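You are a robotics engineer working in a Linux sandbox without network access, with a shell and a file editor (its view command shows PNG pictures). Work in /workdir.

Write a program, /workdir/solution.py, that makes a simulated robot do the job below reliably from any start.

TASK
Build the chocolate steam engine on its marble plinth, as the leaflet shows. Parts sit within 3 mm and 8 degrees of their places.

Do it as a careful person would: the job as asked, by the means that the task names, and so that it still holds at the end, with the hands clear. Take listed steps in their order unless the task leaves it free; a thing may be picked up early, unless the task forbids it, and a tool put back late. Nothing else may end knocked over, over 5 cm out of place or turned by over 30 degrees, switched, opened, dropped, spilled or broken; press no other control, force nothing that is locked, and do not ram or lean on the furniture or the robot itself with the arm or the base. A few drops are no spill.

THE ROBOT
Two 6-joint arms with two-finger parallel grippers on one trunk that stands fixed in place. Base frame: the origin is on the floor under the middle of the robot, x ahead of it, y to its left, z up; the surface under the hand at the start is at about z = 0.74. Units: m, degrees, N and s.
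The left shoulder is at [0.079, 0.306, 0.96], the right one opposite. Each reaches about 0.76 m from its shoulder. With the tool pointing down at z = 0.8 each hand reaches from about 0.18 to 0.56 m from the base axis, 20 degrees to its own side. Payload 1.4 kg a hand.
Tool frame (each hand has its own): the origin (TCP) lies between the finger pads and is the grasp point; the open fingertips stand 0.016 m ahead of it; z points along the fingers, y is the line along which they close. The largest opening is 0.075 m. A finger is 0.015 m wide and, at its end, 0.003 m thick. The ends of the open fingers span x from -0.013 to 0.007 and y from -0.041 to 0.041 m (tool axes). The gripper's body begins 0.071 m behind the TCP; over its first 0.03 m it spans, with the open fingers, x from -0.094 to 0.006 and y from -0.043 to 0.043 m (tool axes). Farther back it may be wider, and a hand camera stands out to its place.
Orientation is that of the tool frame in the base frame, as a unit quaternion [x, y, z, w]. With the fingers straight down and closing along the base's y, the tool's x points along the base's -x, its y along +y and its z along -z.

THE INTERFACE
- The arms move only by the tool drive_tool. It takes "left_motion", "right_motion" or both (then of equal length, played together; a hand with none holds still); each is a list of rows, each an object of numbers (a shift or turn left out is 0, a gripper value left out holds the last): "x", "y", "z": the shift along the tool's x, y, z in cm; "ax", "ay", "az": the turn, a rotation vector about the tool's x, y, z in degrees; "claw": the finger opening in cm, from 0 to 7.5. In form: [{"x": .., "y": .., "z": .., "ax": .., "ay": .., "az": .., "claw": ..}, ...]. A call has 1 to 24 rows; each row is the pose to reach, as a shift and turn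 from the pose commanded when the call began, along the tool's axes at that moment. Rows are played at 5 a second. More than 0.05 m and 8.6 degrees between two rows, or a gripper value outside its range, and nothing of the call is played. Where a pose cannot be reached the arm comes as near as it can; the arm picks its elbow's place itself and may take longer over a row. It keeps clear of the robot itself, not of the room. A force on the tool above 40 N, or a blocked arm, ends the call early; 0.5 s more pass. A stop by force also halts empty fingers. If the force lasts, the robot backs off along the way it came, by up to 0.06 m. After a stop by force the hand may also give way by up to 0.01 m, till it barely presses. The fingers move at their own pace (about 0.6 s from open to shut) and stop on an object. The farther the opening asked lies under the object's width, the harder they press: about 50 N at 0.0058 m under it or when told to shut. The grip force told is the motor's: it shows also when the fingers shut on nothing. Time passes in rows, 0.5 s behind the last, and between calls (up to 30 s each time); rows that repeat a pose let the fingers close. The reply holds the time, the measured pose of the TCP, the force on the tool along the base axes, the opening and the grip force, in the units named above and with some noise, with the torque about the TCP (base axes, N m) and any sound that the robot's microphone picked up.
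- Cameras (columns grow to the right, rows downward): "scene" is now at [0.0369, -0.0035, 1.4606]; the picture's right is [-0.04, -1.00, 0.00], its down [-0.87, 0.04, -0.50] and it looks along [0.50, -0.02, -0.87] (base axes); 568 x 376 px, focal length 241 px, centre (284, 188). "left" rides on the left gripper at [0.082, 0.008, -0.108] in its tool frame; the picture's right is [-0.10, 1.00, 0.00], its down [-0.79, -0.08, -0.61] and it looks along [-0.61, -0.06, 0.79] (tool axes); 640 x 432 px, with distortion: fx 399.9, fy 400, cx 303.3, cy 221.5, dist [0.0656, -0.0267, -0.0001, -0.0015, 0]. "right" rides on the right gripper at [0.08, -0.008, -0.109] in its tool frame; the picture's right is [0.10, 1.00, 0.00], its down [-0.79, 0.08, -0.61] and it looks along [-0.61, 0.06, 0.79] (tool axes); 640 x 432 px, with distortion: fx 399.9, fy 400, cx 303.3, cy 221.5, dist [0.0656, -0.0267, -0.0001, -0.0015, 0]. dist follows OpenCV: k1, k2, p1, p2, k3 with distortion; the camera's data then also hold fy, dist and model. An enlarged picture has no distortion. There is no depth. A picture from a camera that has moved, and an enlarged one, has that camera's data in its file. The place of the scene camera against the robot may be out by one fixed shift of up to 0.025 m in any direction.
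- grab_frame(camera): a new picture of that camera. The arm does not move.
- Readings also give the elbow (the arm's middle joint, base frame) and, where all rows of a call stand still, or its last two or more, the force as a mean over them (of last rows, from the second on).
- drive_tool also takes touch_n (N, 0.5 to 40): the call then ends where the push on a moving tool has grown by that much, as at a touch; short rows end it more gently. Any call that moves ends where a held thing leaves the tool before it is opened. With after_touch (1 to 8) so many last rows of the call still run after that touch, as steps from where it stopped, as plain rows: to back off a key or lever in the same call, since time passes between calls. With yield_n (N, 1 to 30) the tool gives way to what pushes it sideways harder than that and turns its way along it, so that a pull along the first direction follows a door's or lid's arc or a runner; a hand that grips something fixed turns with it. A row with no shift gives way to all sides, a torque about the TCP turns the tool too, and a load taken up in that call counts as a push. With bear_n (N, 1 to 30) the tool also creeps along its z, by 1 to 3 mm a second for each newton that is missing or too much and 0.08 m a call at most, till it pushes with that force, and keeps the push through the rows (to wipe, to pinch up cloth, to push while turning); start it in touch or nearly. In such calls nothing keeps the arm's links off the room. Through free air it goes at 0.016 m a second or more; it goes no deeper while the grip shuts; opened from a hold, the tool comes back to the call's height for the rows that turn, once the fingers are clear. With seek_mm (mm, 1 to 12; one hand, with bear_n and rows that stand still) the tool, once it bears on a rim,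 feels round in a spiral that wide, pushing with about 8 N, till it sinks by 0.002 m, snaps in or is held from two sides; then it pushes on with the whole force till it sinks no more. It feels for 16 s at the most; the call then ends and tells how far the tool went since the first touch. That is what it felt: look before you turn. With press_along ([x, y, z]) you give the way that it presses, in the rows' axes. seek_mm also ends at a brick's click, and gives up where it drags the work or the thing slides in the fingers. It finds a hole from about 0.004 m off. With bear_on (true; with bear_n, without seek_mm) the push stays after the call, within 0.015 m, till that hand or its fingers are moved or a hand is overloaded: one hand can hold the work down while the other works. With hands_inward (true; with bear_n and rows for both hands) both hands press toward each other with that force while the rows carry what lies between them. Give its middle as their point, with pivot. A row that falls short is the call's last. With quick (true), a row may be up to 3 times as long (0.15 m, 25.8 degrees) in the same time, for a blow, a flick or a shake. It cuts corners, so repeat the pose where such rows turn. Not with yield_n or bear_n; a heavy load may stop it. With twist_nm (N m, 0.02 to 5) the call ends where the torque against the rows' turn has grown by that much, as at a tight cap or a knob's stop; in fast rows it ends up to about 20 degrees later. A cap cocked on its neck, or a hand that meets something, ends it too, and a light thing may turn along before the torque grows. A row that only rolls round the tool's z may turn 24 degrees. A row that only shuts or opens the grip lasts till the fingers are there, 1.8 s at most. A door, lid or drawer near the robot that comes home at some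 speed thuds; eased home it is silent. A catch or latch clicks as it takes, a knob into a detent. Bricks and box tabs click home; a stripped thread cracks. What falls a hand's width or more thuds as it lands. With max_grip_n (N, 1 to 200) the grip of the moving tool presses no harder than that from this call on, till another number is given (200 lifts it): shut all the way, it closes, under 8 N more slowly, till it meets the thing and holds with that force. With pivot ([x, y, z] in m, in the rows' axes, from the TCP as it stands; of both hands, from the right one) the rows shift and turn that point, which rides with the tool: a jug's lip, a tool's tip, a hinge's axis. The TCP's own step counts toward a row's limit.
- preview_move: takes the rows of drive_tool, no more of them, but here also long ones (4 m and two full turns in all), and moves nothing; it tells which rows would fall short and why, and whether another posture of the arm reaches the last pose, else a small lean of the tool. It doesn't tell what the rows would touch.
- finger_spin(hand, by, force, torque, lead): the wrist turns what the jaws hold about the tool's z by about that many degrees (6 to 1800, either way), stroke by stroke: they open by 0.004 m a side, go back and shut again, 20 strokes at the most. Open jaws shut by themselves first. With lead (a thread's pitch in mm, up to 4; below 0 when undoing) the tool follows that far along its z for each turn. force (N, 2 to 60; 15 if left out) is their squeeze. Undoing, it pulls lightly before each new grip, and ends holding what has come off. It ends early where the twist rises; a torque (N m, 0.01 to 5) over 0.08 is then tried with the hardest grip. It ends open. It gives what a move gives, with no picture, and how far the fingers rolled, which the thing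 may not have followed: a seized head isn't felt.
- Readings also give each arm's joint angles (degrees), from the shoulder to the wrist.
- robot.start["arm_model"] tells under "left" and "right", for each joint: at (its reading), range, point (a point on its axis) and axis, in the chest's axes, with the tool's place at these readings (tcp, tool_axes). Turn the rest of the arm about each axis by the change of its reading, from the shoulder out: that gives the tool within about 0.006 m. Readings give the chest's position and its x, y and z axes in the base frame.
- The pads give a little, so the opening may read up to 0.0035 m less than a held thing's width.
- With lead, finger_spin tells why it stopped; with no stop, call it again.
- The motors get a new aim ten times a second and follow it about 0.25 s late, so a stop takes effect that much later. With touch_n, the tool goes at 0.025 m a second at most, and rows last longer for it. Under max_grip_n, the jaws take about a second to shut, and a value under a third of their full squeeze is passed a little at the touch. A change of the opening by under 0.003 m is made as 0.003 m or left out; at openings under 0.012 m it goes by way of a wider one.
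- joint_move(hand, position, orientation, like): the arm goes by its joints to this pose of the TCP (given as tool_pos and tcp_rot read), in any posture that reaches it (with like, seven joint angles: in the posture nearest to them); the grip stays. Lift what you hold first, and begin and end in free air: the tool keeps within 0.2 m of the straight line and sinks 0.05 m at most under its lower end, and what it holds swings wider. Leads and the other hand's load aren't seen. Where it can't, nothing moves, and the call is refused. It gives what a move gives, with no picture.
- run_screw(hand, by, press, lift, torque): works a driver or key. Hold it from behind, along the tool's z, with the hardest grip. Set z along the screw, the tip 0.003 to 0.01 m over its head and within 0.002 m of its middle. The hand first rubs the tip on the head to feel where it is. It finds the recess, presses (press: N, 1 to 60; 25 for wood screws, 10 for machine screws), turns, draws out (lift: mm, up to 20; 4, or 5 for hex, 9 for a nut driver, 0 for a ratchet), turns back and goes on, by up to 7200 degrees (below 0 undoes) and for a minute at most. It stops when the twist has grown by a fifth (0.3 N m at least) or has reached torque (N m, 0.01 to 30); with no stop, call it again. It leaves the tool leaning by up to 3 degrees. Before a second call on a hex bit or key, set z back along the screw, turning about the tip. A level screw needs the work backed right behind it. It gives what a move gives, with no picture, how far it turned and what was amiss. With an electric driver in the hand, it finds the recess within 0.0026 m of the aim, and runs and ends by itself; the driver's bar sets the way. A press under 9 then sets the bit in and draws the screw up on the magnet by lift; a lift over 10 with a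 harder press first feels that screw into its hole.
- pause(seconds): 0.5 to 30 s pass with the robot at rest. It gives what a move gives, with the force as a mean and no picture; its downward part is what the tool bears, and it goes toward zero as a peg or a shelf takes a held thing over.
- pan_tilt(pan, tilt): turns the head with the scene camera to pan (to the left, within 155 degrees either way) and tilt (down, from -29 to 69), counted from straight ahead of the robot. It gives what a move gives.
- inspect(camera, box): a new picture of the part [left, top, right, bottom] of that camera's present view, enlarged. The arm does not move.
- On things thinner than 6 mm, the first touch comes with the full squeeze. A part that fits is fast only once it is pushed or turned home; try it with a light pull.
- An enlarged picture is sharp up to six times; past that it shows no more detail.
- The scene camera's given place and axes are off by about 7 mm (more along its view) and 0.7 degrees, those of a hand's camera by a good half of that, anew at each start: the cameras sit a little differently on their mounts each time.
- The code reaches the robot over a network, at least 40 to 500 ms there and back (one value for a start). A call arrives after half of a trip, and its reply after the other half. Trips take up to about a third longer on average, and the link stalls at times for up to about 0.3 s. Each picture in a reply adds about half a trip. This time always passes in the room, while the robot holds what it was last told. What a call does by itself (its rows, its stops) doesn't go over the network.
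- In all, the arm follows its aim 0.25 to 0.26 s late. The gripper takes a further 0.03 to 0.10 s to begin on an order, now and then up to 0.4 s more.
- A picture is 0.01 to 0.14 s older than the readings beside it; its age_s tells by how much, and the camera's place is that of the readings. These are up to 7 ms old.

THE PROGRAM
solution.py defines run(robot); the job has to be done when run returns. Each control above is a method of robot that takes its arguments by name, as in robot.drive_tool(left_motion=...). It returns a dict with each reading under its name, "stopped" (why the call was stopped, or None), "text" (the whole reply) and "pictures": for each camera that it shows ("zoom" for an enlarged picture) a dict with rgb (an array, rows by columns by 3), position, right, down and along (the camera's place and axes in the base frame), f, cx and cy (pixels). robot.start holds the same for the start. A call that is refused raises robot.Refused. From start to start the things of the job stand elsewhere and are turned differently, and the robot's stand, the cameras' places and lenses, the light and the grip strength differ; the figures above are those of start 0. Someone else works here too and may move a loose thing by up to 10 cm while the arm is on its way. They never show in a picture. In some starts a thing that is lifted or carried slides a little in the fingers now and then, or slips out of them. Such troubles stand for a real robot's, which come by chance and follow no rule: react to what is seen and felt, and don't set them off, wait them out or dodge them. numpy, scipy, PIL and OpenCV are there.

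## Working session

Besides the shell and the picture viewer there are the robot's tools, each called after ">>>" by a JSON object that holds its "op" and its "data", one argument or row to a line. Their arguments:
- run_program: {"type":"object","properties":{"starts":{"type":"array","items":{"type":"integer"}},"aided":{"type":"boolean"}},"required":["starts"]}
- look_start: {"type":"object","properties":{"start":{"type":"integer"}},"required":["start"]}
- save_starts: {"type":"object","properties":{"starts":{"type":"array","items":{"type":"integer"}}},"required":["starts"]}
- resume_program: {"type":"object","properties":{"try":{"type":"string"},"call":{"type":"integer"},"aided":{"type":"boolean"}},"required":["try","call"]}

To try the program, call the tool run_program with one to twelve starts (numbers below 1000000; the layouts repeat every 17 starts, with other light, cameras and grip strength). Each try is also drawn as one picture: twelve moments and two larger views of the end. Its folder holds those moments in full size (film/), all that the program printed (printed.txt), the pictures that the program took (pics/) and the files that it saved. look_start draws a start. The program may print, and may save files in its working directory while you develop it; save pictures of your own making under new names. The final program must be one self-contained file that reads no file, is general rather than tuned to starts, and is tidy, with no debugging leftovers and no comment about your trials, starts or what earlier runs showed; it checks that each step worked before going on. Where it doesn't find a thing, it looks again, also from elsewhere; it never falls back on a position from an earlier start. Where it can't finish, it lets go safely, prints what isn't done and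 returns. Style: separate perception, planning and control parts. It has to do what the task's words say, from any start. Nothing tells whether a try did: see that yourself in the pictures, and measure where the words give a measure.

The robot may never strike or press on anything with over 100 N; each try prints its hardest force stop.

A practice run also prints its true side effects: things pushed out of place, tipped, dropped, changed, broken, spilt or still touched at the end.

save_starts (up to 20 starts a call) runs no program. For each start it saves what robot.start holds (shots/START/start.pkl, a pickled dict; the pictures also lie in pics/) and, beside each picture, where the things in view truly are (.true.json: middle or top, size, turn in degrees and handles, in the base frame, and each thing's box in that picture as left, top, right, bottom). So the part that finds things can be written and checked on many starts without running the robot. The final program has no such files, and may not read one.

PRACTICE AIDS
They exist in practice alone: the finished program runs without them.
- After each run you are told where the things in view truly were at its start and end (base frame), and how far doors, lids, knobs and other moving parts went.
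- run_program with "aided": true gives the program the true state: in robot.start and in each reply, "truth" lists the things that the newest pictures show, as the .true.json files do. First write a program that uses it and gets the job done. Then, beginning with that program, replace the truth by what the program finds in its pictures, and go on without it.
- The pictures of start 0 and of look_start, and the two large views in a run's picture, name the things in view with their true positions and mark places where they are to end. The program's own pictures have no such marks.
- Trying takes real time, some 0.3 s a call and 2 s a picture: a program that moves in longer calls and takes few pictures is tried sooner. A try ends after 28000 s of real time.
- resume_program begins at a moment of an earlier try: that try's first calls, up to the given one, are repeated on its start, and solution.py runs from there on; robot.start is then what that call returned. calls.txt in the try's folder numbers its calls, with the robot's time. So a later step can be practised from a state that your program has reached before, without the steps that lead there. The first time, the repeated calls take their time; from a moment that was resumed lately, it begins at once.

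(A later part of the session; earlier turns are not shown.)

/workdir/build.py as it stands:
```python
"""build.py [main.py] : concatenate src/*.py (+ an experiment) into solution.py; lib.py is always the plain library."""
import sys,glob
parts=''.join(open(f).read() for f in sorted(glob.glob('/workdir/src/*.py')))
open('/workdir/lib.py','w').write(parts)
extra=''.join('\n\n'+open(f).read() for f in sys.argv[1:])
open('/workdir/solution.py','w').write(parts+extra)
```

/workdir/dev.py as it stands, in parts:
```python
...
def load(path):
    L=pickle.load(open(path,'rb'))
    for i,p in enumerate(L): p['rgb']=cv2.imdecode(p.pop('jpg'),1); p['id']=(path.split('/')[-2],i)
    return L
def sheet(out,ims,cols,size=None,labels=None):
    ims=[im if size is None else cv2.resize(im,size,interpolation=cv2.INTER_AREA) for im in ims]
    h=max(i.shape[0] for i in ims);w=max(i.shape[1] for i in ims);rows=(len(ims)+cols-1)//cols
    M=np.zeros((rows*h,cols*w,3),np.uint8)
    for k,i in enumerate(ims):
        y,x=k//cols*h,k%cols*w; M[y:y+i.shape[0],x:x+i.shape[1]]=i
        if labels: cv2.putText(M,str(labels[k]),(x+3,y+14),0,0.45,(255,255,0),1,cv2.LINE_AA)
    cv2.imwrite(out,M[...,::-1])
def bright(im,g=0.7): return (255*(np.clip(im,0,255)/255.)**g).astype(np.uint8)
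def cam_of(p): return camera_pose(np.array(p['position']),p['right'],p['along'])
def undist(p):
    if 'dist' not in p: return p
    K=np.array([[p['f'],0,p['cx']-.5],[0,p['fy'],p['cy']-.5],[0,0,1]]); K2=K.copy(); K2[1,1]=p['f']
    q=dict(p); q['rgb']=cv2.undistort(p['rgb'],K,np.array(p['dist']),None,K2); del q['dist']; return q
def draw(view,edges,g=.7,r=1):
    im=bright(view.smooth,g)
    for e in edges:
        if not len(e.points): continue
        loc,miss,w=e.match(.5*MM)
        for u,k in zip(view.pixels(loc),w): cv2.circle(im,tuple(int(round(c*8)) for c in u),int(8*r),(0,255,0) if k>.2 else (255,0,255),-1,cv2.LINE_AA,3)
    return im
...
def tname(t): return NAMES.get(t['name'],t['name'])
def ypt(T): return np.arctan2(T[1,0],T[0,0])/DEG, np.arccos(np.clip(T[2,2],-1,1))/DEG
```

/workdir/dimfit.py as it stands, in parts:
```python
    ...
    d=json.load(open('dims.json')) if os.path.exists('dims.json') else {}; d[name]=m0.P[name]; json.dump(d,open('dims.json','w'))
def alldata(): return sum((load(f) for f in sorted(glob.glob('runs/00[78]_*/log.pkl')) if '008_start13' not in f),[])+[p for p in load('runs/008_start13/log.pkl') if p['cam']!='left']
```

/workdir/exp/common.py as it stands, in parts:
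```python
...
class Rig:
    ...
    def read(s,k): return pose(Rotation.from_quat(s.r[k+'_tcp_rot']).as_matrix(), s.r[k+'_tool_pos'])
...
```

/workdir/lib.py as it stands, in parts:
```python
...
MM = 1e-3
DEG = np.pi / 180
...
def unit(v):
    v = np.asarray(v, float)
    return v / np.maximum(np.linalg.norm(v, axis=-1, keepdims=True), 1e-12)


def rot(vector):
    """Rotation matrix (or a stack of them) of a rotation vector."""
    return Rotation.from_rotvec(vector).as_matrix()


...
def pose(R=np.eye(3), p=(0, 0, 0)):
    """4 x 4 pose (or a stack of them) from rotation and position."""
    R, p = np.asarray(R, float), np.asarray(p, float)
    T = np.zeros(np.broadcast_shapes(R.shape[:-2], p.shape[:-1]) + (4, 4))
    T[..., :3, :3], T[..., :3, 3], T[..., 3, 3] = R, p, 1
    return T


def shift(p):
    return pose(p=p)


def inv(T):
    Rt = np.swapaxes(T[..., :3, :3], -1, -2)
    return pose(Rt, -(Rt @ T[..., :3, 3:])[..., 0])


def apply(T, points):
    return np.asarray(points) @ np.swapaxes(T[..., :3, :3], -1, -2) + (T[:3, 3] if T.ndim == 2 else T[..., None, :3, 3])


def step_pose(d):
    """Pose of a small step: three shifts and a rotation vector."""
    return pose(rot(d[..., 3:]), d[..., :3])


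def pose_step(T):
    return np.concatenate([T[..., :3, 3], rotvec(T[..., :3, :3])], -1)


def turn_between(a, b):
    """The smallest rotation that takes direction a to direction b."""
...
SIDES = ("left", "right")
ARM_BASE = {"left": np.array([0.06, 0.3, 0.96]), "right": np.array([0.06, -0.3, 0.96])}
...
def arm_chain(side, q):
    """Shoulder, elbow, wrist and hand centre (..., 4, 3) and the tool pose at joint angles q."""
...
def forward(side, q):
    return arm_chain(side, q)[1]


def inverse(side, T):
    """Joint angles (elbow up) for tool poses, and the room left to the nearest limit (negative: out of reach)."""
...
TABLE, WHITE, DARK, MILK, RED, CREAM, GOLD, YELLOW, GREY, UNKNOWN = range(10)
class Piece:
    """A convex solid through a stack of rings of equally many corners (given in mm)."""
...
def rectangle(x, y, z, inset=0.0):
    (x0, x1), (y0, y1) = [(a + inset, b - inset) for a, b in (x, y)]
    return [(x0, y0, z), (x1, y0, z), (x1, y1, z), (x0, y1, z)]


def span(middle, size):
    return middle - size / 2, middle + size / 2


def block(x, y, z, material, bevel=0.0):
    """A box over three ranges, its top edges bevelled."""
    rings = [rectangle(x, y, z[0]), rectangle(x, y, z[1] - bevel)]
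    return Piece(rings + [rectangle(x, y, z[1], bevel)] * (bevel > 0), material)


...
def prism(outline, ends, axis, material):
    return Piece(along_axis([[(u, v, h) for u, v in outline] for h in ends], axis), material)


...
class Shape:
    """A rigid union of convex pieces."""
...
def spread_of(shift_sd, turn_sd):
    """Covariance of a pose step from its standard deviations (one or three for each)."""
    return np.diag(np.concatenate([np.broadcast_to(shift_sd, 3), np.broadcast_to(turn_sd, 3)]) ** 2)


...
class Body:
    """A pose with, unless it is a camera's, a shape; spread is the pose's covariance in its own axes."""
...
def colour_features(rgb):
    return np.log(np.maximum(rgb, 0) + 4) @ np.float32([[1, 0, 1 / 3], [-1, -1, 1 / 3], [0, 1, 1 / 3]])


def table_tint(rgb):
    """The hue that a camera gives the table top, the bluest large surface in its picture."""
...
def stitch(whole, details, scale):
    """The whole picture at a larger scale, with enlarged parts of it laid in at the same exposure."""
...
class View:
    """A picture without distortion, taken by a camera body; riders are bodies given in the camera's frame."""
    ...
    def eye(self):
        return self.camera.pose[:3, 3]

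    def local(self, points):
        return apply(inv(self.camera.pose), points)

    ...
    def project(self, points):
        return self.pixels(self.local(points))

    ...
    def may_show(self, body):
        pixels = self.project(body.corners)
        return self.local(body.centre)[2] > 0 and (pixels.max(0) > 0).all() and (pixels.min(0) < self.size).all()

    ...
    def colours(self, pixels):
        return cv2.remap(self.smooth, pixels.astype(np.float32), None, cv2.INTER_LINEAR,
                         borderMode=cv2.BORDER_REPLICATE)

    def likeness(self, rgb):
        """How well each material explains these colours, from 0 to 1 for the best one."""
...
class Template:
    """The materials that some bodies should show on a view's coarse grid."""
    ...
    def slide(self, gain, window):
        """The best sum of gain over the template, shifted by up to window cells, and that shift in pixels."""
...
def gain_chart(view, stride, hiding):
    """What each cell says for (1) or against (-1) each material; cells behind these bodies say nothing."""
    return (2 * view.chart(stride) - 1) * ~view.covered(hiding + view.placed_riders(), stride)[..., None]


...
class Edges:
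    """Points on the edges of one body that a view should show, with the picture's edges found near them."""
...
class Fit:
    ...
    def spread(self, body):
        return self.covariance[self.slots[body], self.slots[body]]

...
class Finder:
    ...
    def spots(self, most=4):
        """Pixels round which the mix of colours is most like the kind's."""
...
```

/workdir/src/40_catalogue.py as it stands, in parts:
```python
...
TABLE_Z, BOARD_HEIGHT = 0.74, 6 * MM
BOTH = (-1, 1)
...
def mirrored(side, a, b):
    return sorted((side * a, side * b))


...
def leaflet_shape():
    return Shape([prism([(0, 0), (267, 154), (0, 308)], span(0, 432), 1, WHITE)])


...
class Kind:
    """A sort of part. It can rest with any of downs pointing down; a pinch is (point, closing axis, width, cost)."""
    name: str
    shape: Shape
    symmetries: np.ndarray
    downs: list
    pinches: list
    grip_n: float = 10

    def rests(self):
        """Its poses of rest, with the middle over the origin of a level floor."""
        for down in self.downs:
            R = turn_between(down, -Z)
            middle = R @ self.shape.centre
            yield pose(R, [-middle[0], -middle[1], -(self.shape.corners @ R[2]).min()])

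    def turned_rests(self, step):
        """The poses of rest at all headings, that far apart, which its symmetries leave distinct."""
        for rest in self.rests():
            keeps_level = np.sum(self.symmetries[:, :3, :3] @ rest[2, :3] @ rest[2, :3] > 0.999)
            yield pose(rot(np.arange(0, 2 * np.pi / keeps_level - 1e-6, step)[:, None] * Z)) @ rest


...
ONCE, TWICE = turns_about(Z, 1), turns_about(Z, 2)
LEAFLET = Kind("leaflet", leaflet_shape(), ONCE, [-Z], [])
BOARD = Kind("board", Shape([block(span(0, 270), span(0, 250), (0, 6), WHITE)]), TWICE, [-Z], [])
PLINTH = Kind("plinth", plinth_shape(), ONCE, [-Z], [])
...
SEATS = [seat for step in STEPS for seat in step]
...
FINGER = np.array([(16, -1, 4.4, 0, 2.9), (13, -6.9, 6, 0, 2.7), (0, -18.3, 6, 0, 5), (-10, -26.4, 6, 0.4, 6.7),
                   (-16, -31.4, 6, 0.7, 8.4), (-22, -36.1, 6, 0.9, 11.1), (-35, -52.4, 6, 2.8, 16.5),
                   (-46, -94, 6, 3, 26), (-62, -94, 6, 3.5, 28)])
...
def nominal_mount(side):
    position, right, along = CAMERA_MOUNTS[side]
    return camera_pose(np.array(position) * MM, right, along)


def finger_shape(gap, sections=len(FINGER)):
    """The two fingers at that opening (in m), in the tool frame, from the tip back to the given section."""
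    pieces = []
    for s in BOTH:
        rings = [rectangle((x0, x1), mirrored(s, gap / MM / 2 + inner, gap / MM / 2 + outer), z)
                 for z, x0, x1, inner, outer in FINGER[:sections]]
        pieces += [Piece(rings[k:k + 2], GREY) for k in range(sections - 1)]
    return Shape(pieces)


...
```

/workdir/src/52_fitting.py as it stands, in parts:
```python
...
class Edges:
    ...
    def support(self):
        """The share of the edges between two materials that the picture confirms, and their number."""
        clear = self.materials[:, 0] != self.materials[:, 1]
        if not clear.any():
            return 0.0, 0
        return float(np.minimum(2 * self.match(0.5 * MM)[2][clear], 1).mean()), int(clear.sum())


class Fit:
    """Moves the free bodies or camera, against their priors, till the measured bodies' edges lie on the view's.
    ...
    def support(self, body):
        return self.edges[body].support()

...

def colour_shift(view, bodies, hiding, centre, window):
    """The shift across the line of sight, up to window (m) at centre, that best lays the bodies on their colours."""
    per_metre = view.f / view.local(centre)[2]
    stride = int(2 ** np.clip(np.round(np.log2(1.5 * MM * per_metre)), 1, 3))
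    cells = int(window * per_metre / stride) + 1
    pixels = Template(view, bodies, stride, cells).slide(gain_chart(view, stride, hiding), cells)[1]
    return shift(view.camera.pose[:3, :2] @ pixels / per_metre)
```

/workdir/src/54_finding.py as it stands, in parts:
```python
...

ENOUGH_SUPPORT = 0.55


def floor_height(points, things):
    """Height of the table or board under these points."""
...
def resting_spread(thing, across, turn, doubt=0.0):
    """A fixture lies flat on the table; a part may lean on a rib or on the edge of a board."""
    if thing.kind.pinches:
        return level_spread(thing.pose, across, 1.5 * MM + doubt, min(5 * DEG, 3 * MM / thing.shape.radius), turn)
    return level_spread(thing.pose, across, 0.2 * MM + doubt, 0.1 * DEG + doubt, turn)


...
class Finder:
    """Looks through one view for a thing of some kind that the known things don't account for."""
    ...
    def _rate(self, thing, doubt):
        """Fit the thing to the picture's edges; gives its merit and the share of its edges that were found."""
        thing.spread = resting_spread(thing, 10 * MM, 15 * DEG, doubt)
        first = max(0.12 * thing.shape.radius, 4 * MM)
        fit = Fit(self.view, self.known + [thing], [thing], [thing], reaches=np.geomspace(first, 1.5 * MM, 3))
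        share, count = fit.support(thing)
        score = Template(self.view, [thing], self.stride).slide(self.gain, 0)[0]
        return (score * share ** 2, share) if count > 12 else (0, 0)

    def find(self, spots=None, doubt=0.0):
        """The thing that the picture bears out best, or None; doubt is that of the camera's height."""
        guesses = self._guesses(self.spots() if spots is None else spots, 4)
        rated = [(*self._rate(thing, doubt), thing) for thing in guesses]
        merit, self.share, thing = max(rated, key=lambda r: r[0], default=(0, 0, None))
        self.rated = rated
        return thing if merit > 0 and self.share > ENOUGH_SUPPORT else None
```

View /workdir/tmp/a.png

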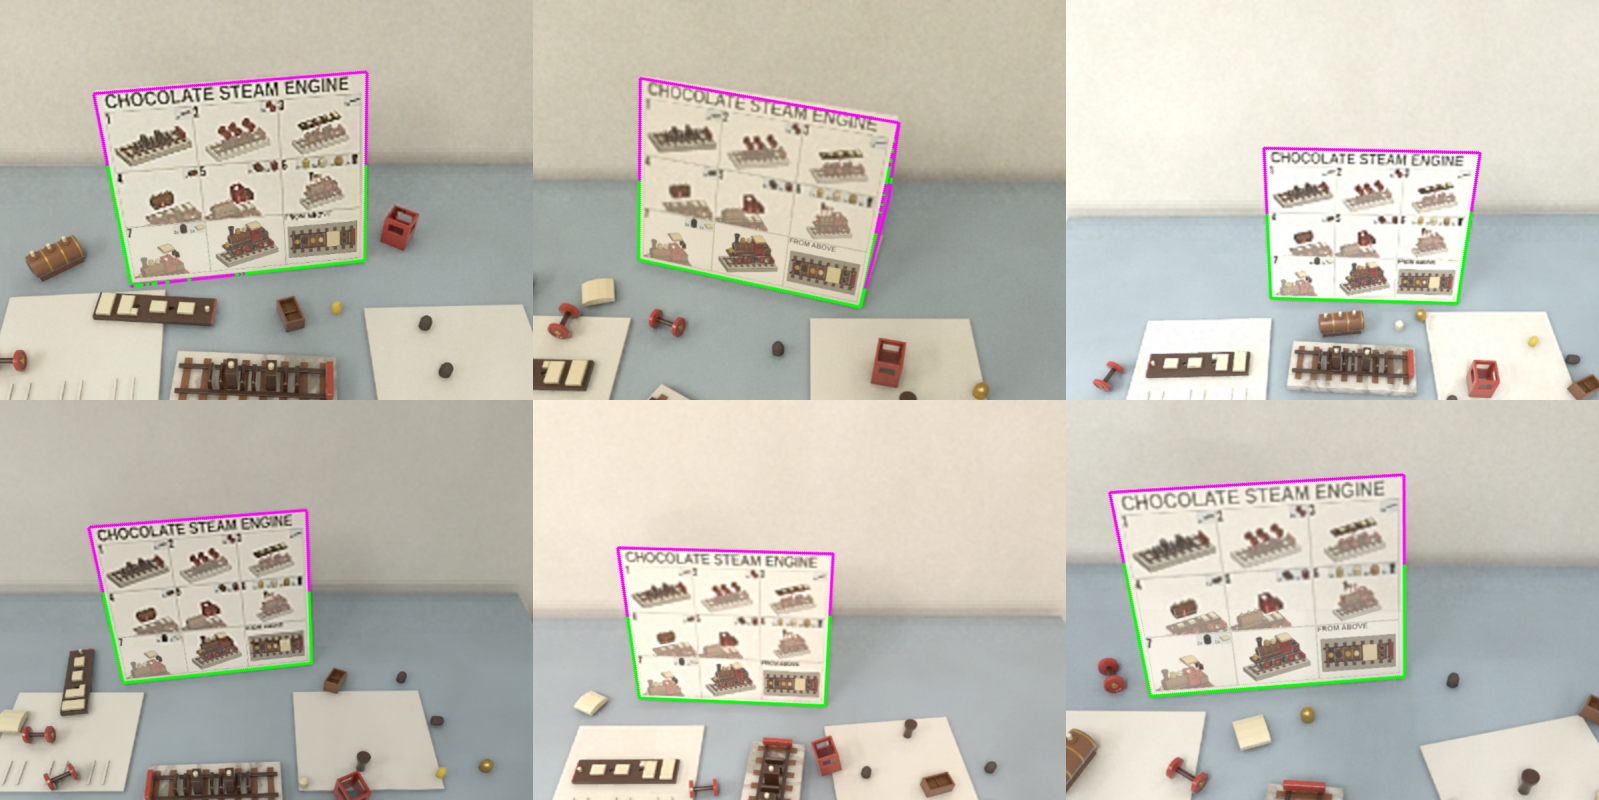

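```bash
cd /workdir && python3 - <<'E'
s=open('src/40_catalogue.py').read()
s=s.replace("prism([(0, 0), (267, 154), (0, 308)], span(0, 432), 1, WHITE)","prism([(0, 0), (267, 154), (267, 157), (0, 3)], span(0, 432), 1, WHITE)")
s=s.replace('''    grip_n: float = 10

''','''    grip_n: float = 10
    enough_support: float = 0.6

''')
s=s.replace('Kind("leaflet", leaflet_shape(), ONCE, [-Z], [])','Kind("leaflet", leaflet_shape(), ONCE, [-Z], [], enough_support=0.3)')
open('src/40_catalogue.py','w').write(s)
s=open('src/54_finding.py').read()
s=s.replace("ENOUGH_SUPPORT = 0.55\n\n\n","")
s=s.replace("self.share > ENOUGH_SUPPORT","self.share > self.kind.enough_support")
s=s.replace('''        return (score * share ** 2, share) if count > 12 else (0, 0)''','''        likely = 1 if thing.pose[2, 2] > 0.9 else 0.9 if thing.pose[2, 2] > -0.9 else 0.7
        return (likely * score * share ** 2, share) if count > 12 else (0, 0)''')
open('src/54_finding.py','w').write(s)
E
cat > src/56_scene.py <<'E'


# ======================================================================================
# Perception: keeping track of the things and of the arms' true poses
# ======================================================================================

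FIXTURES = [PLINTH, LEAFLET, BOARD, BOARD]
PARTS = sorted((seat.kind for seat in SEATS), key=lambda kind: -kind.shape.radius)
SEATED_SPREAD = spread_of((0.5 * MM, 0.5 * MM, 0.3 * MM), (0.3 * DEG, 0.3 * DEG, 0.7 * DEG))


def levelled(T, z):
    return pose(turn_between(T[:3, 2], Z) @ T[:3, :3], [T[0, 3], T[1, 3], z])


class Scene:
    """The things known to lie on the table or to sit on the engine."""

    def __init__(self):
        self.things = []

    def first(self, kind):
        return next((t for t in self.things if t.kind is kind), None)

    def loose(self, kind=None):
        return [t for t in self.things if t.kind in PARTS and t.seat is None and kind in (None, t.kind)]

    def occupant(self, seat):
        return next((t for t in self.things if t.seat is seat), None)

    def engine(self):
        return [t for t in self.things if t.seat or t.kind is PLINTH]

    def without(self, thing):
        return [t for t in self.things if t is not thing]

    def missing(self, kinds):
        kinds = list(kinds)
        for thing in self.things:
            if thing.kind in kinds:
                kinds.remove(thing.kind)
        return kinds

    def seat_pose(self, seat):
        return self.first(seat.carrier).pose @ shift(np.array(seat.place) * MM)

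    def add(self, thing):
        thing.spread = resting_spread(thing, 0.5 * MM if thing.kind is PLINTH else 2 * MM,
                                      0.1 * DEG if thing.kind is PLINTH else 4 * MM / thing.shape.radius / 2)
        self.things.append(thing)

    def search(self, view, kinds, on_table=False, doubt=0.0):
        """Add those of the missing things that the view shows."""
        for kind in self.missing(kinds):
            thing = Finder(view, kind, self.things, on_table).find(doubt=doubt)
            if thing:
                self.add(thing)

    def level(self, view):
        """Correct the camera's height and tilt till the fixtures, as it sees them, lie flat on the table."""
        fixtures = [t for t in self.things if t.kind in FIXTURES]
        guesses = [(t, t.pose) for t in fixtures]
        for thing in fixtures:
            self.things.remove(thing)
            thing.pose = levelled(thing.pose, TABLE_Z)
            thing.spread = resting_spread(thing, 50 * MM, 10 * DEG, 5 * MM * (thing.kind is LEAFLET))
        Fit(view, fixtures, fixtures, [view.camera] + fixtures, guesses)
        for thing in fixtures:
            thing.pose = levelled(thing.pose, TABLE_Z)
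            self.add(thing)


def locate_camera(view, things):
    """Fit a hand camera, and within their spreads the things it shows; gives the fit."""
    shown = [t for t in things if view.may_show(t)]
    marks = [t for t in shown if t.kind is not LEAFLET]
    if not marks:
        return None
    centre = min((t.centre for t in marks), key=lambda c: np.linalg.norm(view.project(c) - view.middle))
    distance = max(view.local(centre)[2], 0.1)
    sd = np.sqrt(np.diag(view.camera.spread))
    window = 6 * MM + 3 * np.hypot(sd[:2], distance * sd[4:2:-1]).max()
    guess = inv(colour_shift(view, marks, distance, window)) @ view.camera.pose
    reaches = np.geomspace(np.clip(0.3 * window, 4 * MM, 10 * MM), 1.2 * MM, 4 if window > 25 * MM else 3)
    return Fit(view, shown, marks, [view.camera] + marks, [(view.camera, guess)], reaches)


def locate_body(view, body, others, window):
    """Fit one body that may lie up to window from its pose; gives the fit."""
    guess = colour_shift(view, [body], view.local(body.centre)[2], window) @ body.pose
    return Fit(view, [t for t in others if view.may_show(t)] + [body], [body], [body], [(body, guess)],
               (4 * MM, 2 * MM, 1.2 * MM))


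class ArmModel:
    """Learns from the hand camera how the tool's true pose differs from the one the joint readings give.

    Its state: joint offsets, the joints' sag under load, shift and tilt of the arm's base, and a
    remainder at the tool that fades as the arm moves on.
    """
    OFFSETS, SAG, SHIFT, TILT, REST = np.split(np.arange(21), [6, 10, 13, 15])
    DOUBT = np.r_[[2 * DEG] * 6, np.array([3, 3, 8, 8]) * DEG, 15 * MM, 15 * MM, 3 * MM, [0.3 * DEG] * 2,
                  [1.5 * MM] * 3, [0.3 * DEG] * 3]

    def __init__(self, side):
        self.side, self.mount = side, nominal_mount(side)
        self.state, self.covariance = np.zeros(21), np.diag(self.DOUBT ** 2)
        self.last_q = np.zeros(6)

    def _fading(self, q):
        return np.exp(-np.linalg.norm(q - self.last_q, axis=-1, keepdims=True) / 0.8)

    def _tool(self, q, state):
        points, T = arm_chain(self.side, q)
        across = np.stack([-np.sin(q[..., 0]), np.cos(q[..., 0]), 0 * q[..., 0]], -1)
        axes = np.stack([across] * 3 + [unit(np.cross(points[..., 3, :] - points[..., 2, :], across))], -2)
        levers = np.sum(np.cross(T[..., None, :3, 3] - points, -Z) * axes, -1)
        bent = q + state[self.OFFSETS]
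        bent[..., 1:5] += levers * state[self.SAG]
        base = ARM_BASE[self.side]
        moved = pose(rot([*state[self.TILT], 0]), base + state[self.SHIFT]) @ shift(-base)
        return moved @ forward(self.side, bent) @ step_pose(state[self.REST] * self._fading(q))

    def tool(self, q):
        """The true tool poses at these joint readings."""
        return self._tool(q, self.state)

    def joints(self, T, rounds=2):
        """The joint readings at which the tool truly has these poses, and the room left to their limits."""
        q, room = inverse(self.side, T)
        for _ in range(rounds):
            q, room = inverse(self.side, T @ inv(self.tool(q)) @ forward(self.side, q))
        return q, room

    def camera(self, q):
        """Take note that the arm has moved to q; gives its camera, with the spread of what is known of it."""
        keep = np.ones(21)
        keep[self.REST] = min(self._fading(q)[0], 0.98)
        self.state[self.REST] *= self._fading(q)
        self.covariance = self.covariance * np.outer(keep, keep) + np.diag((1 - keep ** 2) * self.DOUBT ** 2)
        self.last_q, self.expected = q, self.tool(q) @ self.mount
        nudged = np.array([self._tool(q, self.state + nudge) @ self.mount for nudge in 1e-4 * np.eye(21)])
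        self.slopes = pose_step(inv(self.expected) @ nudged).T / 1e-4
        return Body(self.expected, None, self.slopes @ self.covariance @ self.slopes.T)

    def learn(self, camera, spread):
        """Take in where a picture showed that camera to be."""
        gain = self.covariance @ self.slopes.T @ np.linalg.inv(camera.spread)
        self.covariance -= gain @ (camera.spread - spread) @ gain.T
        for _ in range(3):
            self.state += gain @ pose_step(inv(self.tool(self.last_q) @ self.mount) @ camera.pose)
E
python3 - <<'E'
s=open('/workdir/src/52_fitting.py').read()
a=s.index('def colour_shift')
s=s[:a]+'''def colour_shift(view, bodies, distance, window):
    """The shift across the line of sight, up to window at that distance, that best lays the bodies on their colours."""
    per_metre = view.f / distance
    stride = int(2 ** np.clip(np.round(np.log2(1.2 * MM * per_metre)), 1, 3))
    cells = int(window * per_metre / stride) + 1
    pixels = Template(view, bodies, stride, cells).slide(gain_chart(view, stride, []), cells)[1]
    return shift(view.camera.pose[:3, :2] @ pixels / per_metre)
'''
open('/workdir/src/52_fitting.py','w').write(s)
E
python3 build.py && cat > tmp/t.py <<'E'
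import sys; sys.path.insert(0,'/workdir')
from dev import *
ims=[];labs=[];D=[]
for s in list(range(18))+[27,44,1000]:
    S=pickle.load(open(f'shots/{s}/start.pkl','rb'))
    for side in SIDES:
        p=undist(S['pictures'][side]); rgb,f,c=stitch(p,[],2); M=nominal_mount(side)
        v=View(rgb,f,c,Body(M),table_tint(rgb))
        b=Body(np.eye(4),finger_shape(S[side+'_finger_gap'],7),spread_of(3*MM,.3*DEG))
        fit=locate_body(v,b,[],10*MM); d=pose_step(inv(M)@inv(b.pose)@M)*np.r_[[1e3]*3,[1/DEG]*3]; sup=fit.support(b)
        D.append(np.r_[d,sup[0]]); 
        if sup[0]<.8 or len(ims)<3: ims.append(draw(v,fit.edges.values(),r=2)[250:864:2,::2]); labs.append(f'{s} {side} {sup[0]:.2f} {d[:3]}')
D=np.array(D); print(D[::2].mean(0),D[::2].std(0)); print(D[1::2].mean(0),D[1::2].std(0)); print(np.sort(D[:,6]))
sheet('tmp/a.png',ims[:12],3,labels=labs,size=(512,246))
E
python3 -c "exec(open('tmp/t.py').read())"
```

```text
[-0.16  1.1  -2.05 -0.14 -0.03 -0.07  0.68] [2.54 2.74 3.59 0.16 0.09 0.19 0.03]
[-0.08  0.4  -0.34 -0.13 -0.    0.01  0.64] [2.7  2.28 5.31 0.19 0.12 0.23 0.08]
[0.36 0.44 0.58 0.6  0.61 0.62 0.63 0.64 0.64 0.65 0.65 0.65 0.66 0.67 0.67 0.67 0.67 0.67 0.67 0.67 0.68 0.68 0.68 0.68 0.68 0.69 0.69 0.69 0.69 0.69 0.69 0.69 0.69 0.69 0.7  0.7  0.7  0.7  0.7
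 0.71 0.71 0.72]
```

View /workdir/tmp/a.png

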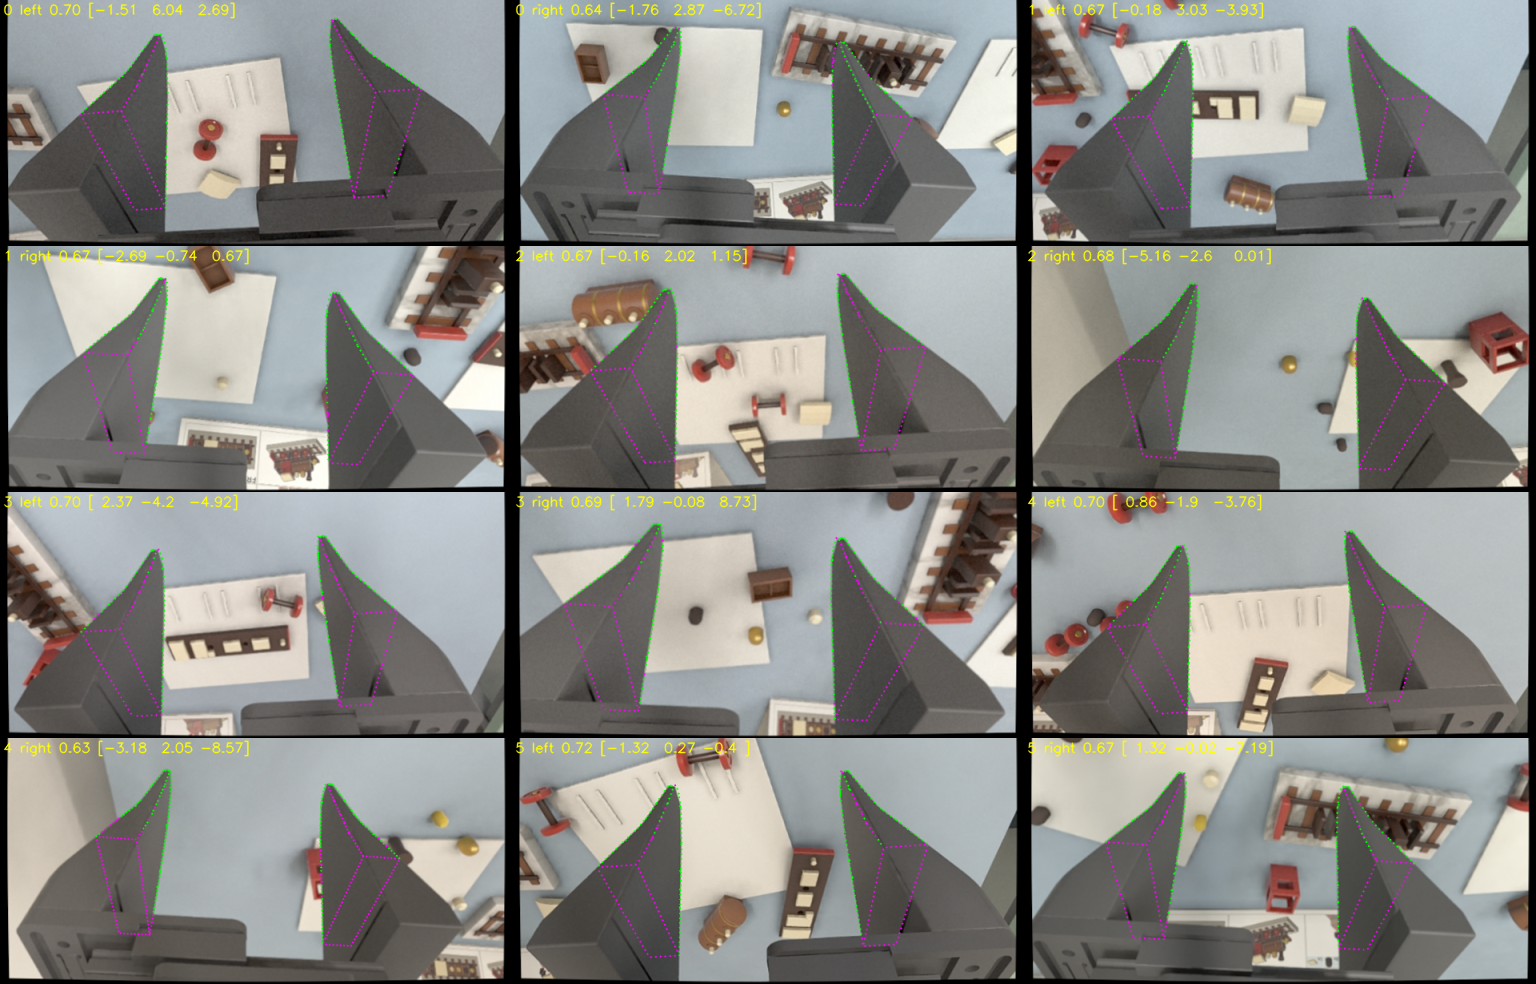

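```bash
cd /workdir && python3 - <<'E'
s=open('src/40_catalogue.py').read()
a=s.index('def finger_shape')
s=s[:a]+'''def finger_shapes(gap):
    """The tips, and the roots with the palm, of the two fingers at that opening (in m), in the tool frame."""
    tips, roots = [], [block((-95, 8), span(0, 140), (-85, -58), GREY)]
    for s in BOTH:
        rings = [rectangle((x0, x1), mirrored(s, gap / MM / 2 + inner, gap / MM / 2 + outer), z)
                 for z, x0, x1, inner, outer in FINGER]
        for k in range(len(rings) - 1):
            (tips if k < 6 else roots).append(Piece(rings[k:k + 2], GREY))
    return Shape(tips), Shape(roots)
'''
open('src/40_catalogue.py','w').write(s)
s=open('src/56_scene.py').read()
s=s.replace('''class ArmModel:''','''def measure_mount(view, gap):
    """The hand camera's pose in the tool frame, from where it sees the open fingers; None if it doesn't."""
    tips, roots = [Body(np.eye(4), shape, spread_of(4 * MM, 0.2 * DEG)) for shape in finger_shapes(gap)]
    for _ in range(2):
        view.riders = [Body(inv(view.camera.pose) @ tips.pose, roots.shape)]
        guess = colour_shift(view, [tips], 0.13, 12 * MM, riders_hide=False) @ tips.pose
        view.riders = [Body(inv(view.camera.pose) @ guess, roots.shape)]
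        fit = Fit(view, [tips], [tips], [tips], [(tips, guess)], (4 * MM, 2 * MM, 1.2 * MM))
    return inv(tips.pose) @ view.camera.pose if fit.support(tips)[0] > 0.7 else None


class ArmModel:''')
s=s.replace('''    tips, roots = [Body(np.eye(4), shape, spread_of(4 * MM, 0.2 * DEG)) for shape in finger_shapes(gap)]
    for _ in range(2):
        view.riders = [Body(inv(view.camera.pose) @ tips.pose, roots.shape)]
        guess = colour_shift(view, [tips], 0.13, 12 * MM, riders_hide=False) @ tips.pose
        view.riders = [Body(inv(view.camera.pose) @ guess, roots.shape)]
        fit = Fit(view, [tips], [tips], [tips], [(tips, guess)], (4 * MM, 2 * MM, 1.2 * MM))
    return inv(tips.pose) @ view.camera.pose if fit.support(tips)[0] > 0.7 else None
''','''    tips, roots = [Body(np.eye(4), shape) for shape in finger_shapes(gap)]
    camera = view.camera
    camera.spread = spread_of((3 * MM, 3 * MM, 5 * MM), 0.3 * DEG)
    guess = inv(colour_shift(view, [tips], 0.13, 12 * MM)) @ camera.pose
    fit = Fit(view, [tips, roots], [tips], [camera], [(camera, guess)], np.geomspace(6 * MM, 1.2 * MM, 4))
    return camera.pose if fit.support(tips)[0] > 0.7 else None
''')
open('src/56_scene.py','w').write(s)
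E
python3 build.py && cat > tmp/t.py <<'E'
import sys; sys.path.insert(0,'/workdir')
from dev import *
ims=[];labs=[];D=[]
for s in list(range(18))+[27,44,1000]:
    S=pickle.load(open(f'shots/{s}/start.pkl','rb'))
    for side in SIDES:
        p=undist(S['pictures'][side]); rgb,f,c=stitch(p,[],2); M=nominal_mount(side)
        v=View(rgb,f,c,Body(M),table_tint(rgb)); g=S[side+'_finger_gap']
        m=measure_mount(v,g); B=[Body(np.eye(4),x) for x in finger_shapes(g)]; e=Edges(v,B[0],B,2*MM); sup=e.support()
        d=pose_step(inv(M)@v.camera.pose)*np.r_[[1e3]*3,[1/DEG]*3]
        D.append(np.r_[d,sup[0]]); 
        if sup[0]<.8: ims.append(draw(v,[e],r=2)[250:864:2,::2]); labs.append(f'{s} {side} {sup[0]:.2f} {d[:3]}')
D=np.array(D); print(D[::2].mean(0),D[::2].std(0)); print(D[1::2].mean(0),D[1::2].std(0)); print(np.sort(D[:,6])[:10],labs)
if ims: sheet('tmp/a.png',ims[:6],3,labels=labs,size=(512,246))
E
python3 -c "exec(open('tmp/t.py').read())"
cat > tmp/t2.py <<'E'
import sys; sys.path.insert(0,'/workdir')
from dev import *
def chain(path):
    L=load(path+'/log.pkl'); full=[p for p in L if p['tag']=='full'][0]; tiles=[p for p in L if p['tag']=='tile']
    rgb,f,c=stitch(full,tiles,3); v=View(rgb,f,c,Body(cam_of(full),None,spread_of(15*MM,.7*DEG)),table_tint(rgb))
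    sc=Scene(); sc.search(v,FIXTURES,True,15*MM); sc.level(v); sc.search(v,PARTS,True); print(path,'missing',[k.name for k in sc.missing(FIXTURES+PARTS)])
    models={s:ArmModel(s) for s in SIDES}; tint={}
    for i,p in enumerate(L):
        if p['cam']=='scene': continue
        side=p['cam']; m=models[side]; R=p['read']; gap=R[side+'_finger_gap']
        if p['tag']=='fingers':
            rgb,f,c=stitch(undist(p),[],2); tint[side]=table_tint(rgb); m.mount=measure_mount(View(rgb,f,c,Body(m.mount),tint[side]),gap); continue
        if p['tag'][0]!='full': continue
        t0=time.time()
        T=pose(Rotation.from_quat(R[side+'_tcp_rot']).as_matrix(),R[side+'_tool_pos']); q=inverse(side,T)[0]
        rgb,f,c=stitch(undist(p),[L[i+1]] if L[i+1]['tag'][0]=='zoom' else [],2)
        cam=m.camera(q); E=cam.pose; sd=np.sqrt(np.diag(cam.spread))
        v=View(rgb,f,c,cam,tint[side],[Body(inv(m.mount),s) for s in finger_shapes(gap)])
        before=m.tool(q)
        fit=locate_camera(v,sc.things)
        if fit is None: continue
        d=pose_step(inv(E)@cam.pose); nis=d@np.linalg.solve(cam.spread,d)
        sup={t:fit.support(t) for t in fit.edges}; tot=sum(a*b for a,b in sup.values())/max(1,sum(b for a,b in sup.values()))
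        if tot>.5: m.learn(cam,fit.spread(cam))
        dt=pose_step(inv(before)@m.tool(q))
        print(f"{side[0]} {tname(p['tag'][1]):10s} tcp {np.linalg.norm(dt[:3])*1e3:4.1f}mm {np.linalg.norm(dt[3:])/DEG:.1f}d nis {nis:4.1f} sup {tot:.2f}",' '.join(f"{t.kind.name[:4]}:{a:.2f}/{b}" for t,(a,b) in sup.items() if a<.8 and b>10),f"{time.time()-t0:.1f}s")
    for m in models.values(): print(m.state/np.r_[[DEG]*10,[MM]*3,[DEG]*2,[MM]*3,[DEG]*3])
chain('runs/008_start2')
E
python3 -c "exec(open('tmp/t2.py').read())"
```

```text
[-0.15  1.07 -2.09 -0.16 -0.04 -0.05  0.95] [2.39 2.72 3.61 0.15 0.11 0.18 0.04]
[-0.3   0.36  0.24 -0.17  0.   -0.02  0.92] [2.39 2.22 6.35 0.16 0.13 0.18 0.04]
[0.82 0.83 0.86 0.87 0.88 0.88 0.88 0.89 0.91 0.92] []
runs/008_start2 missing ['truffle']
l boiler     tcp 19.4mm 1.6d nis  2.0 sup 0.86  0.3s
l boiler     tcp  4.8mm 1.4d nis  5.8 sup 0.80 boar:0.68/265 foot:0.69/54 boil:0.69/241 0.9s
l boiler     tcp  4.9mm 1.1d nis  4.9 sup 0.85 plin:0.72/399 0.4s
l boiler     tcp  5.0mm 1.2d nis  6.6 sup 0.83 plin:0.68/242 boar:0.56/68 foot:0.77/282 bunk:0.34/55 whee:0.56/38 0.5s
l boiler     tcp  2.0mm 0.7d nis  6.7 sup 0.87 whee:0.79/272 truf:0.79/18 0.7s
l boiler     tcp  1.7mm 0.7d nis  5.0 sup 0.81 plin:0.71/173 boar:0.47/15 0.3s
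r sand dome  tcp 12.6mm 5.0d nis  4.5 sup 0.89 plin:0.74/191 0.3s
r sand dome  tcp  1.7mm 0.2d nis  1.1 sup 0.83 plin:0.75/155 boar:0.14/34 sand:0.64/83 0.8s
r sand dome  tcp  1.6mm 0.2d nis  0.8 sup 0.84 plin:0.71/211 sand:0.76/81 0.3s
r sand dome  tcp  2.5mm 0.5d nis  4.0 sup 0.89 sand:0.68/79 0.3s
r sand dome  tcp  1.2mm 0.5d nis  2.6 sup 0.88 truf:0.39/37 0.4s
r sand dome  tcp  2.1mm 0.4d nis  3.7 sup 0.91 sand:0.63/81 0.5s
r cab        tcp  4.6mm 0.4d nis  4.1 sup 0.74 plin:0.76/179 boar:0.71/135 foot:0.19/99 boil:0.24/193 roof:0.67/46 sand:0.63/61 0.4s
r cab        tcp  3.8mm 0.5d nis  5.8 sup 0.84 plin:0.77/189 foot:0.51/57 boil:0.38/83 bunk:0.44/48 sand:0.68/28 0.7s
r cab        tcp  1.6mm 0.4d nis  2.0 sup 0.91 plin:0.78/58 truf:0.59/69 0.4s
r cab        tcp  3.0mm 0.5d nis  4.1 sup 0.86 plin:0.26/31 bunk:0.32/29 sand:0.67/69 0.4s
r cab        tcp  2.0mm 0.2d nis  2.2 sup 0.86 bunk:0.78/189 truf:0.65/43 sand:0.49/89 0.6s
r cab        tcp  1.6mm 0.3d nis  1.8 sup 0.97  0.3s
[ 0.54  0.31 -0.13 -0.21 -1.59  1.69 -2.18  0.49  4.34 -4.77 12.98 11.58  0.34  0.05  0.18  0.4   0.91 -0.93  0.07  0.41 -0.34]
[-1.49 -0.64  0.29 -0.91  3.38  2.08  1.34  0.18  2.    0.5   6.81  6.51  0.37 -0.63 -0.25  1.32  0.51 -0.67 -0.2   0.19  0.02]
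```

```bash
cd /workdir && cat > tmp/t2.py <<'E'
import sys; sys.path.insert(0,'/workdir')
from dev import *
ims=[]
for path in ['runs/007_start10','runs/007_start11','runs/007_start15','runs/008_start2','runs/008_start6','runs/008_start13']:
    L=load(path+'/log.pkl'); full=[p for p in L if p['tag']=='full'][0]; tiles=[p for p in L if p['tag']=='tile']
    truth={}
    for p in [full]+tiles:
        for t in p['truth'] or []: truth[(tname(t),tuple(t['centre']))]=t
    del L
    rgb,f,c=stitch(full,tiles,3); v=View(rgb,f,c,Body(cam_of(full),None,spread_of(15*MM,.7*DEG)),table_tint(rgb))
    sc=Scene(); sc.search(v,FIXTURES,True,15*MM); sc.level(v); sc.search(v,PARTS,True); print(path,'missing',[k.name for k in sc.missing(FIXTURES+PARTS)])
    pairs=[(t,min([x for x in truth.values() if tname(x)==t.kind.name],key=lambda x:np.linalg.norm(x['centre']-t.centre))) for t in sc.things if t.kind not in(LEAFLET,BOARD)]
    A=np.array([t.centre for t,x in pairs]);B=np.array([x['centre'] for t,x in pairs]); Rr=Rotation.align_vectors((A-A.mean(0))*[1,1,0],(B-B.mean(0))*[1,1,0],)[0]; W=lambda p:Rr.apply(p-B.mean(0))+np.r_[A.mean(0)[:2],B.mean(0)[2]]
    print('   rms',np.sqrt(((A-W(B))**2).mean(0))*1e3,'yaw',Rr.as_rotvec()/DEG)
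    for t,x in pairs:
        y,ti=ypt(t.pose); e=(t.centre-W(np.array(x['centre'])))*1e3; dy=(y-x['yaw']+180)%360-180; n=len(t.kind.symmetries); s=Edges(v,t,sc.things,2*MM).support()
        if np.abs(e).max()>2.5 or abs(ti-x['tilt'])>6 or (n<3 and abs((dy+180/n)%(360/n)-180/n)>5) or s[0]<.8: print('    ',t.kind.name,e,round(dy),round(ti),x['tilt'],s)
    for x in truth.values():
        if tname(x) in [k.name for k in sc.missing(PARTS)] and not any(x is y for t,y in pairs):
            u=v.project(W(np.array(x['centre']))).astype(int); ims.append(cv2.resize(bright(rgb)[u[1]-40:u[1]+40,u[0]-40:u[0]+40],None,fx=4,fy=4)); k=[k for k in PARTS if k.name==tname(x)][0]
            F=Finder(v,k,sc.things,True); print('   lost',x,u,F.spots()); F.find(); print([(round(r[0]),round(r[1],2)) for r in F.rated]); print(v.likeness(v.smooth[u[1],u[0]]), colour_features(v.smooth[u[1],u[0]])-v.table_colour)
if ims: sheet('tmp/a.png',ims,4)
E
python3 -c "exec(open('tmp/t2.py').read())"
```

```text
runs/007_start10 missing []
   rms [2.11 2.13 0.82] yaw [ 0.    0.   -0.55]
     boiler [3.81 3.69 1.66] 0 1 0 (0.9020040413595913, 197)
     cab [ 4.53 -3.02  0.44] 0 3 0 (0.9768668971172978, 150)
     roof [-1.93  2.52  1.17] 180 3 0 (0.9757663939366573, 76)
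     wheelset [-0.08  2.85  1.12] 0 1 0 (0.9848213067064661, 94)
     funnel [-0.26 -3.69 -0.12] 83 82 82 (0.9706002251317533, 42)
     steam dome [-2.76 -1.39 -0.02] 22 1 0 (1.0, 31)
runs/007_start11 missing ['truffle']
   rms [1.82 2.92 1.01] yaw [ 0.    0.   -0.58]
     footplate [ 1.05  4.49 -1.18] 0 1 0 (0.9481872646445054, 303)
     boiler [ 4.    5.81 -0.62] -1 5 5 (0.965873751359504, 202)
     roof [2.84 2.92 0.86] 180 3 0 (1.0, 65)
     bunker [-0.95 -2.77 -0.49] 180 1 0 (0.9307018856266747, 90)
     wheelset [1.33 2.98 0.25] 0 1 0 (0.9559954416077965, 88)
     wheelset [-2.54  1.14  0.79] 180 1 0 (0.961621643004971, 130)
     steam dome [-0.3  -2.78 -0.07] -37 1 0 (1.0, 23)
     truffle [-0.48 -2.59  3.08] -84 7 90 (0.8947453725868686, 30)
     sand dome [-2.11 -2.54  0.43] 159 1 0 (0.9243310701658518, 24)
   lost {'name': 'coal truffle', 'centre': [0.585, 0.042, 0.752], 'size': [0.02, 0.02, 0.024], 'yaw': 55.0, 'tilt': 0, 'foot_top_z': [0.74, 0.764]} [816 522] [array([817., 523.]), array([1273.,  981.]), array([1217.,  973.]), array([561., 969.])]
[(1, 0.13), (0, 0.07), (0, 0.11), (0, 0.08)]
[0.   0.04 1.   0.2  0.05 0.   0.01 0.07 0.06 0.  ] [ 0.26 -0.1  -0.9 ]
runs/007_start15 missing []
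   rms [2.05 2.43 1.5 ] yaw [0.   0.   0.35]
     footplate [0.39 2.97 0.84] 2 1 0 (0.9587128516895473, 273)
     boiler [1.47 0.27 1.15] 1 1 0 (0.7502204541303257, 159)
     bunker [ 2.24 -5.4  -4.19] -180 5 8 (0.9045511007178207, 63)
     wheelset [-2.01  2.61  0.22] -180 1 0 (0.9516438508772442, 88)
     wheelset [ 1.29  4.28 -0.07] 0 2 0 (0.8907408526576261, 73)
     steam dome [ 5.32 -1.55 -2.91] 5 91 18 (1.0, 21)
     lamp [ 1.58 -3.63  0.41] -160 0 0 (1.0, 18)
     sand dome [-0.14  0.01  0.94] -64 91 0 (0.8048309895157258, 19)
runs/008_start2 missing ['truffle']
   rms [3.15 3.59 1.88] yaw [ 0.    0.   -0.62]
     plinth [-2.5  -1.23  0.65] 0 0 0 (0.9299312253895745, 460)
     footplate [ 8.44  7.26 -4.84] -1 1 3 (0.9486700599665152, 214)
     cab [-0.64 -3.36 -2.04] 0 7 7 (0.777582579413908, 151)
     roof [ 1.8   6.72 -0.14] 92 1 0 (0.9359571200225498, 47)
     bunker [ 5.32 -3.77 -4.  ] 179 5 7 (0.8988526260592982, 60)
     wheelset [-3.45  0.67  0.64] 0 1 0 (0.9639597713545184, 92)
     wheelset [0.39 2.95 0.5 ] -180 1 0 (0.984056754837591, 75)
     steam dome [-1.01 -3.57 -0.  ] 59 0 0 (1.0, 23)
     lamp [-1.5  -3.45  0.41] 128 1 0 (1.0, 19)
     sand dome [-0.61 -2.1   1.03] 115 91 0 (0.9226055303245809, 20)
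   lost {'name': 'coal truffle', 'centre': [0.769, -0.295, 0.752], 'size': [0.02, 0.02, 0.024], 'yaw': 161.0, 'tilt': 0, 'foot_top_z': [0.74, 0.764]} [1050  415] [array([1053.,  415.]), array([139., 611.]), array([153., 589.]), array([205., 517.])]
[(2, 0.23), (3, 0.27), (2, 0.23), (3, 0.27)]
[0.   0.03 1.   0.1  0.02 0.   0.01 0.03 0.06 0.  ] [ 0.26 -0.13 -1.04]
runs/008_start6 missing ['truffle', 'truffle']
   rms [2.16 2.53 1.52] yaw [0.   0.   0.21]
     footplate [ 0.93  3.06 -0.85] 1 1 0 (0.9411715034590904, 257)
     boiler [-0.24  3.42 -2.91] 2 7 8 (0.8835695219012492, 207)
     cab [ 3.74 -1.97 -4.  ] -180 12 12 (0.9794821145194168, 195)
     roof [2.74 4.92 0.31] 179 3 0 (0.9826435880659358, 53)
     bunker [ 0.43 -3.94 -0.3 ] -179 5 0 (0.9889276520884401, 65)
     wheelset [-3.61  1.06  0.71] -179 1 0 (0.9621083223764274, 94)
     funnel [ 1.79 -2.51  0.57] 164 2 0 (1.0, 30)
     steam dome [-3.94  0.31  0.48] 127 89 0 (1.0, 24)
     lamp [-0.05 -3.22  0.34] -93 1 0 (1.0, 20)
   lost {'name': 'coal truffle', 'centre': [0.521, -0.125, 0.758], 'size': [0.02, 0.02, 0.024], 'yaw': -60.0, 'tilt': 0, 'foot_top_z': [0.746, 0.77]} [948 557] [array([951., 559.]), array([1137.,  551.]), array([203., 625.]), array([705., 877.])]
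[(4, 0.29), (3, 0.25), (2, 0.22), (2, 0.21)]
[0.   0.03 1.   0.1  0.02 0.   0.01 0.04 0.06 0.  ] [ 0.25 -0.14 -1.  ]
   lost {'name': 'coal truffle', 'centre': [0.535, -0.376, 0.752], 'size': [0.02, 0.02, 0.024], 'yaw': -14.0, 'tilt': 0, 'foot_top_z': [0.74, 0.764]} [1134  551] [array([951., 559.]), array([1137.,  551.]), array([203., 625.]), array([705., 877.])]
[(4, 0.29), (3, 0.25), (2, 0.22), (2, 0.21)]
[0.   0.04 1.   0.11 0.03 0.   0.01 0.04 0.09 0.  ] [ 0.24 -0.11 -1.  ]
runs/008_start13 missing ['truffle', 'truffle']
   rms [1.69 2.75 1.53] yaw [ 0.    0.   -0.51]
     boiler [-0.1  2.7  2.8] -1 1 0 (0.9596232625767368, 260)
     bunker [ 2.96 -5.7  -2.48] 178 3 6 (0.9813030136444608, 103)
     wheelset [3.09 3.52 0.34] 179 1 0 (0.9340737661104008, 89)
     wheelset [-1.3   3.8   0.85] 0 2 0 (0.9678069843585391, 133)
     wheelset [-1.53  1.15  3.43] 179 9 12 (0.959861499060514, 95)
     funnel [-0.74 -2.89  0.41] -119 1 0 (1.0, 39)
     sand dome [-0.21 -3.32  0.6 ] 50 1 0 (0.9610486650875517, 24)
   lost {'name': 'coal truffle', 'centre': [0.428, -0.374, 0.758], 'size': [0.02, 0.02, 0.024], 'yaw': 143.0, 'tilt': 0, 'foot_top_z': [0.746, 0.77]} [1264  652] [array([1031.,  419.]), array([739., 997.]), array([1271.,  651.]), array([1011.,  989.])]
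[(0, 0.08), (0, 0.07), (0, 0.04), (0, 0.04)]
[0.   0.01 0.92 0.19 1.   0.01 0.01 0.   0.02 0.  ] [ 0.59 -0.19 -1.14]
   lost {'name': 'coal truffle', 'centre': [0.72, -0.191, 0.752], 'size': [0.02, 0.02, 0.024], 'yaw': -31.0, 'tilt': 0, 'foot_top_z': [0.74, 0.764]} [1029  421] [array([1031.,  419.]), array([739., 997.]), array([1271.,  651.]), array([1011.,  989.])]
[(0, 0.08), (0, 0.07), (0, 0.04), (0, 0.04)]
[0.   0.03 1.   0.11 0.03 0.   0.01 0.03 0.06 0.  ] [ 0.26 -0.12 -1.04]
```

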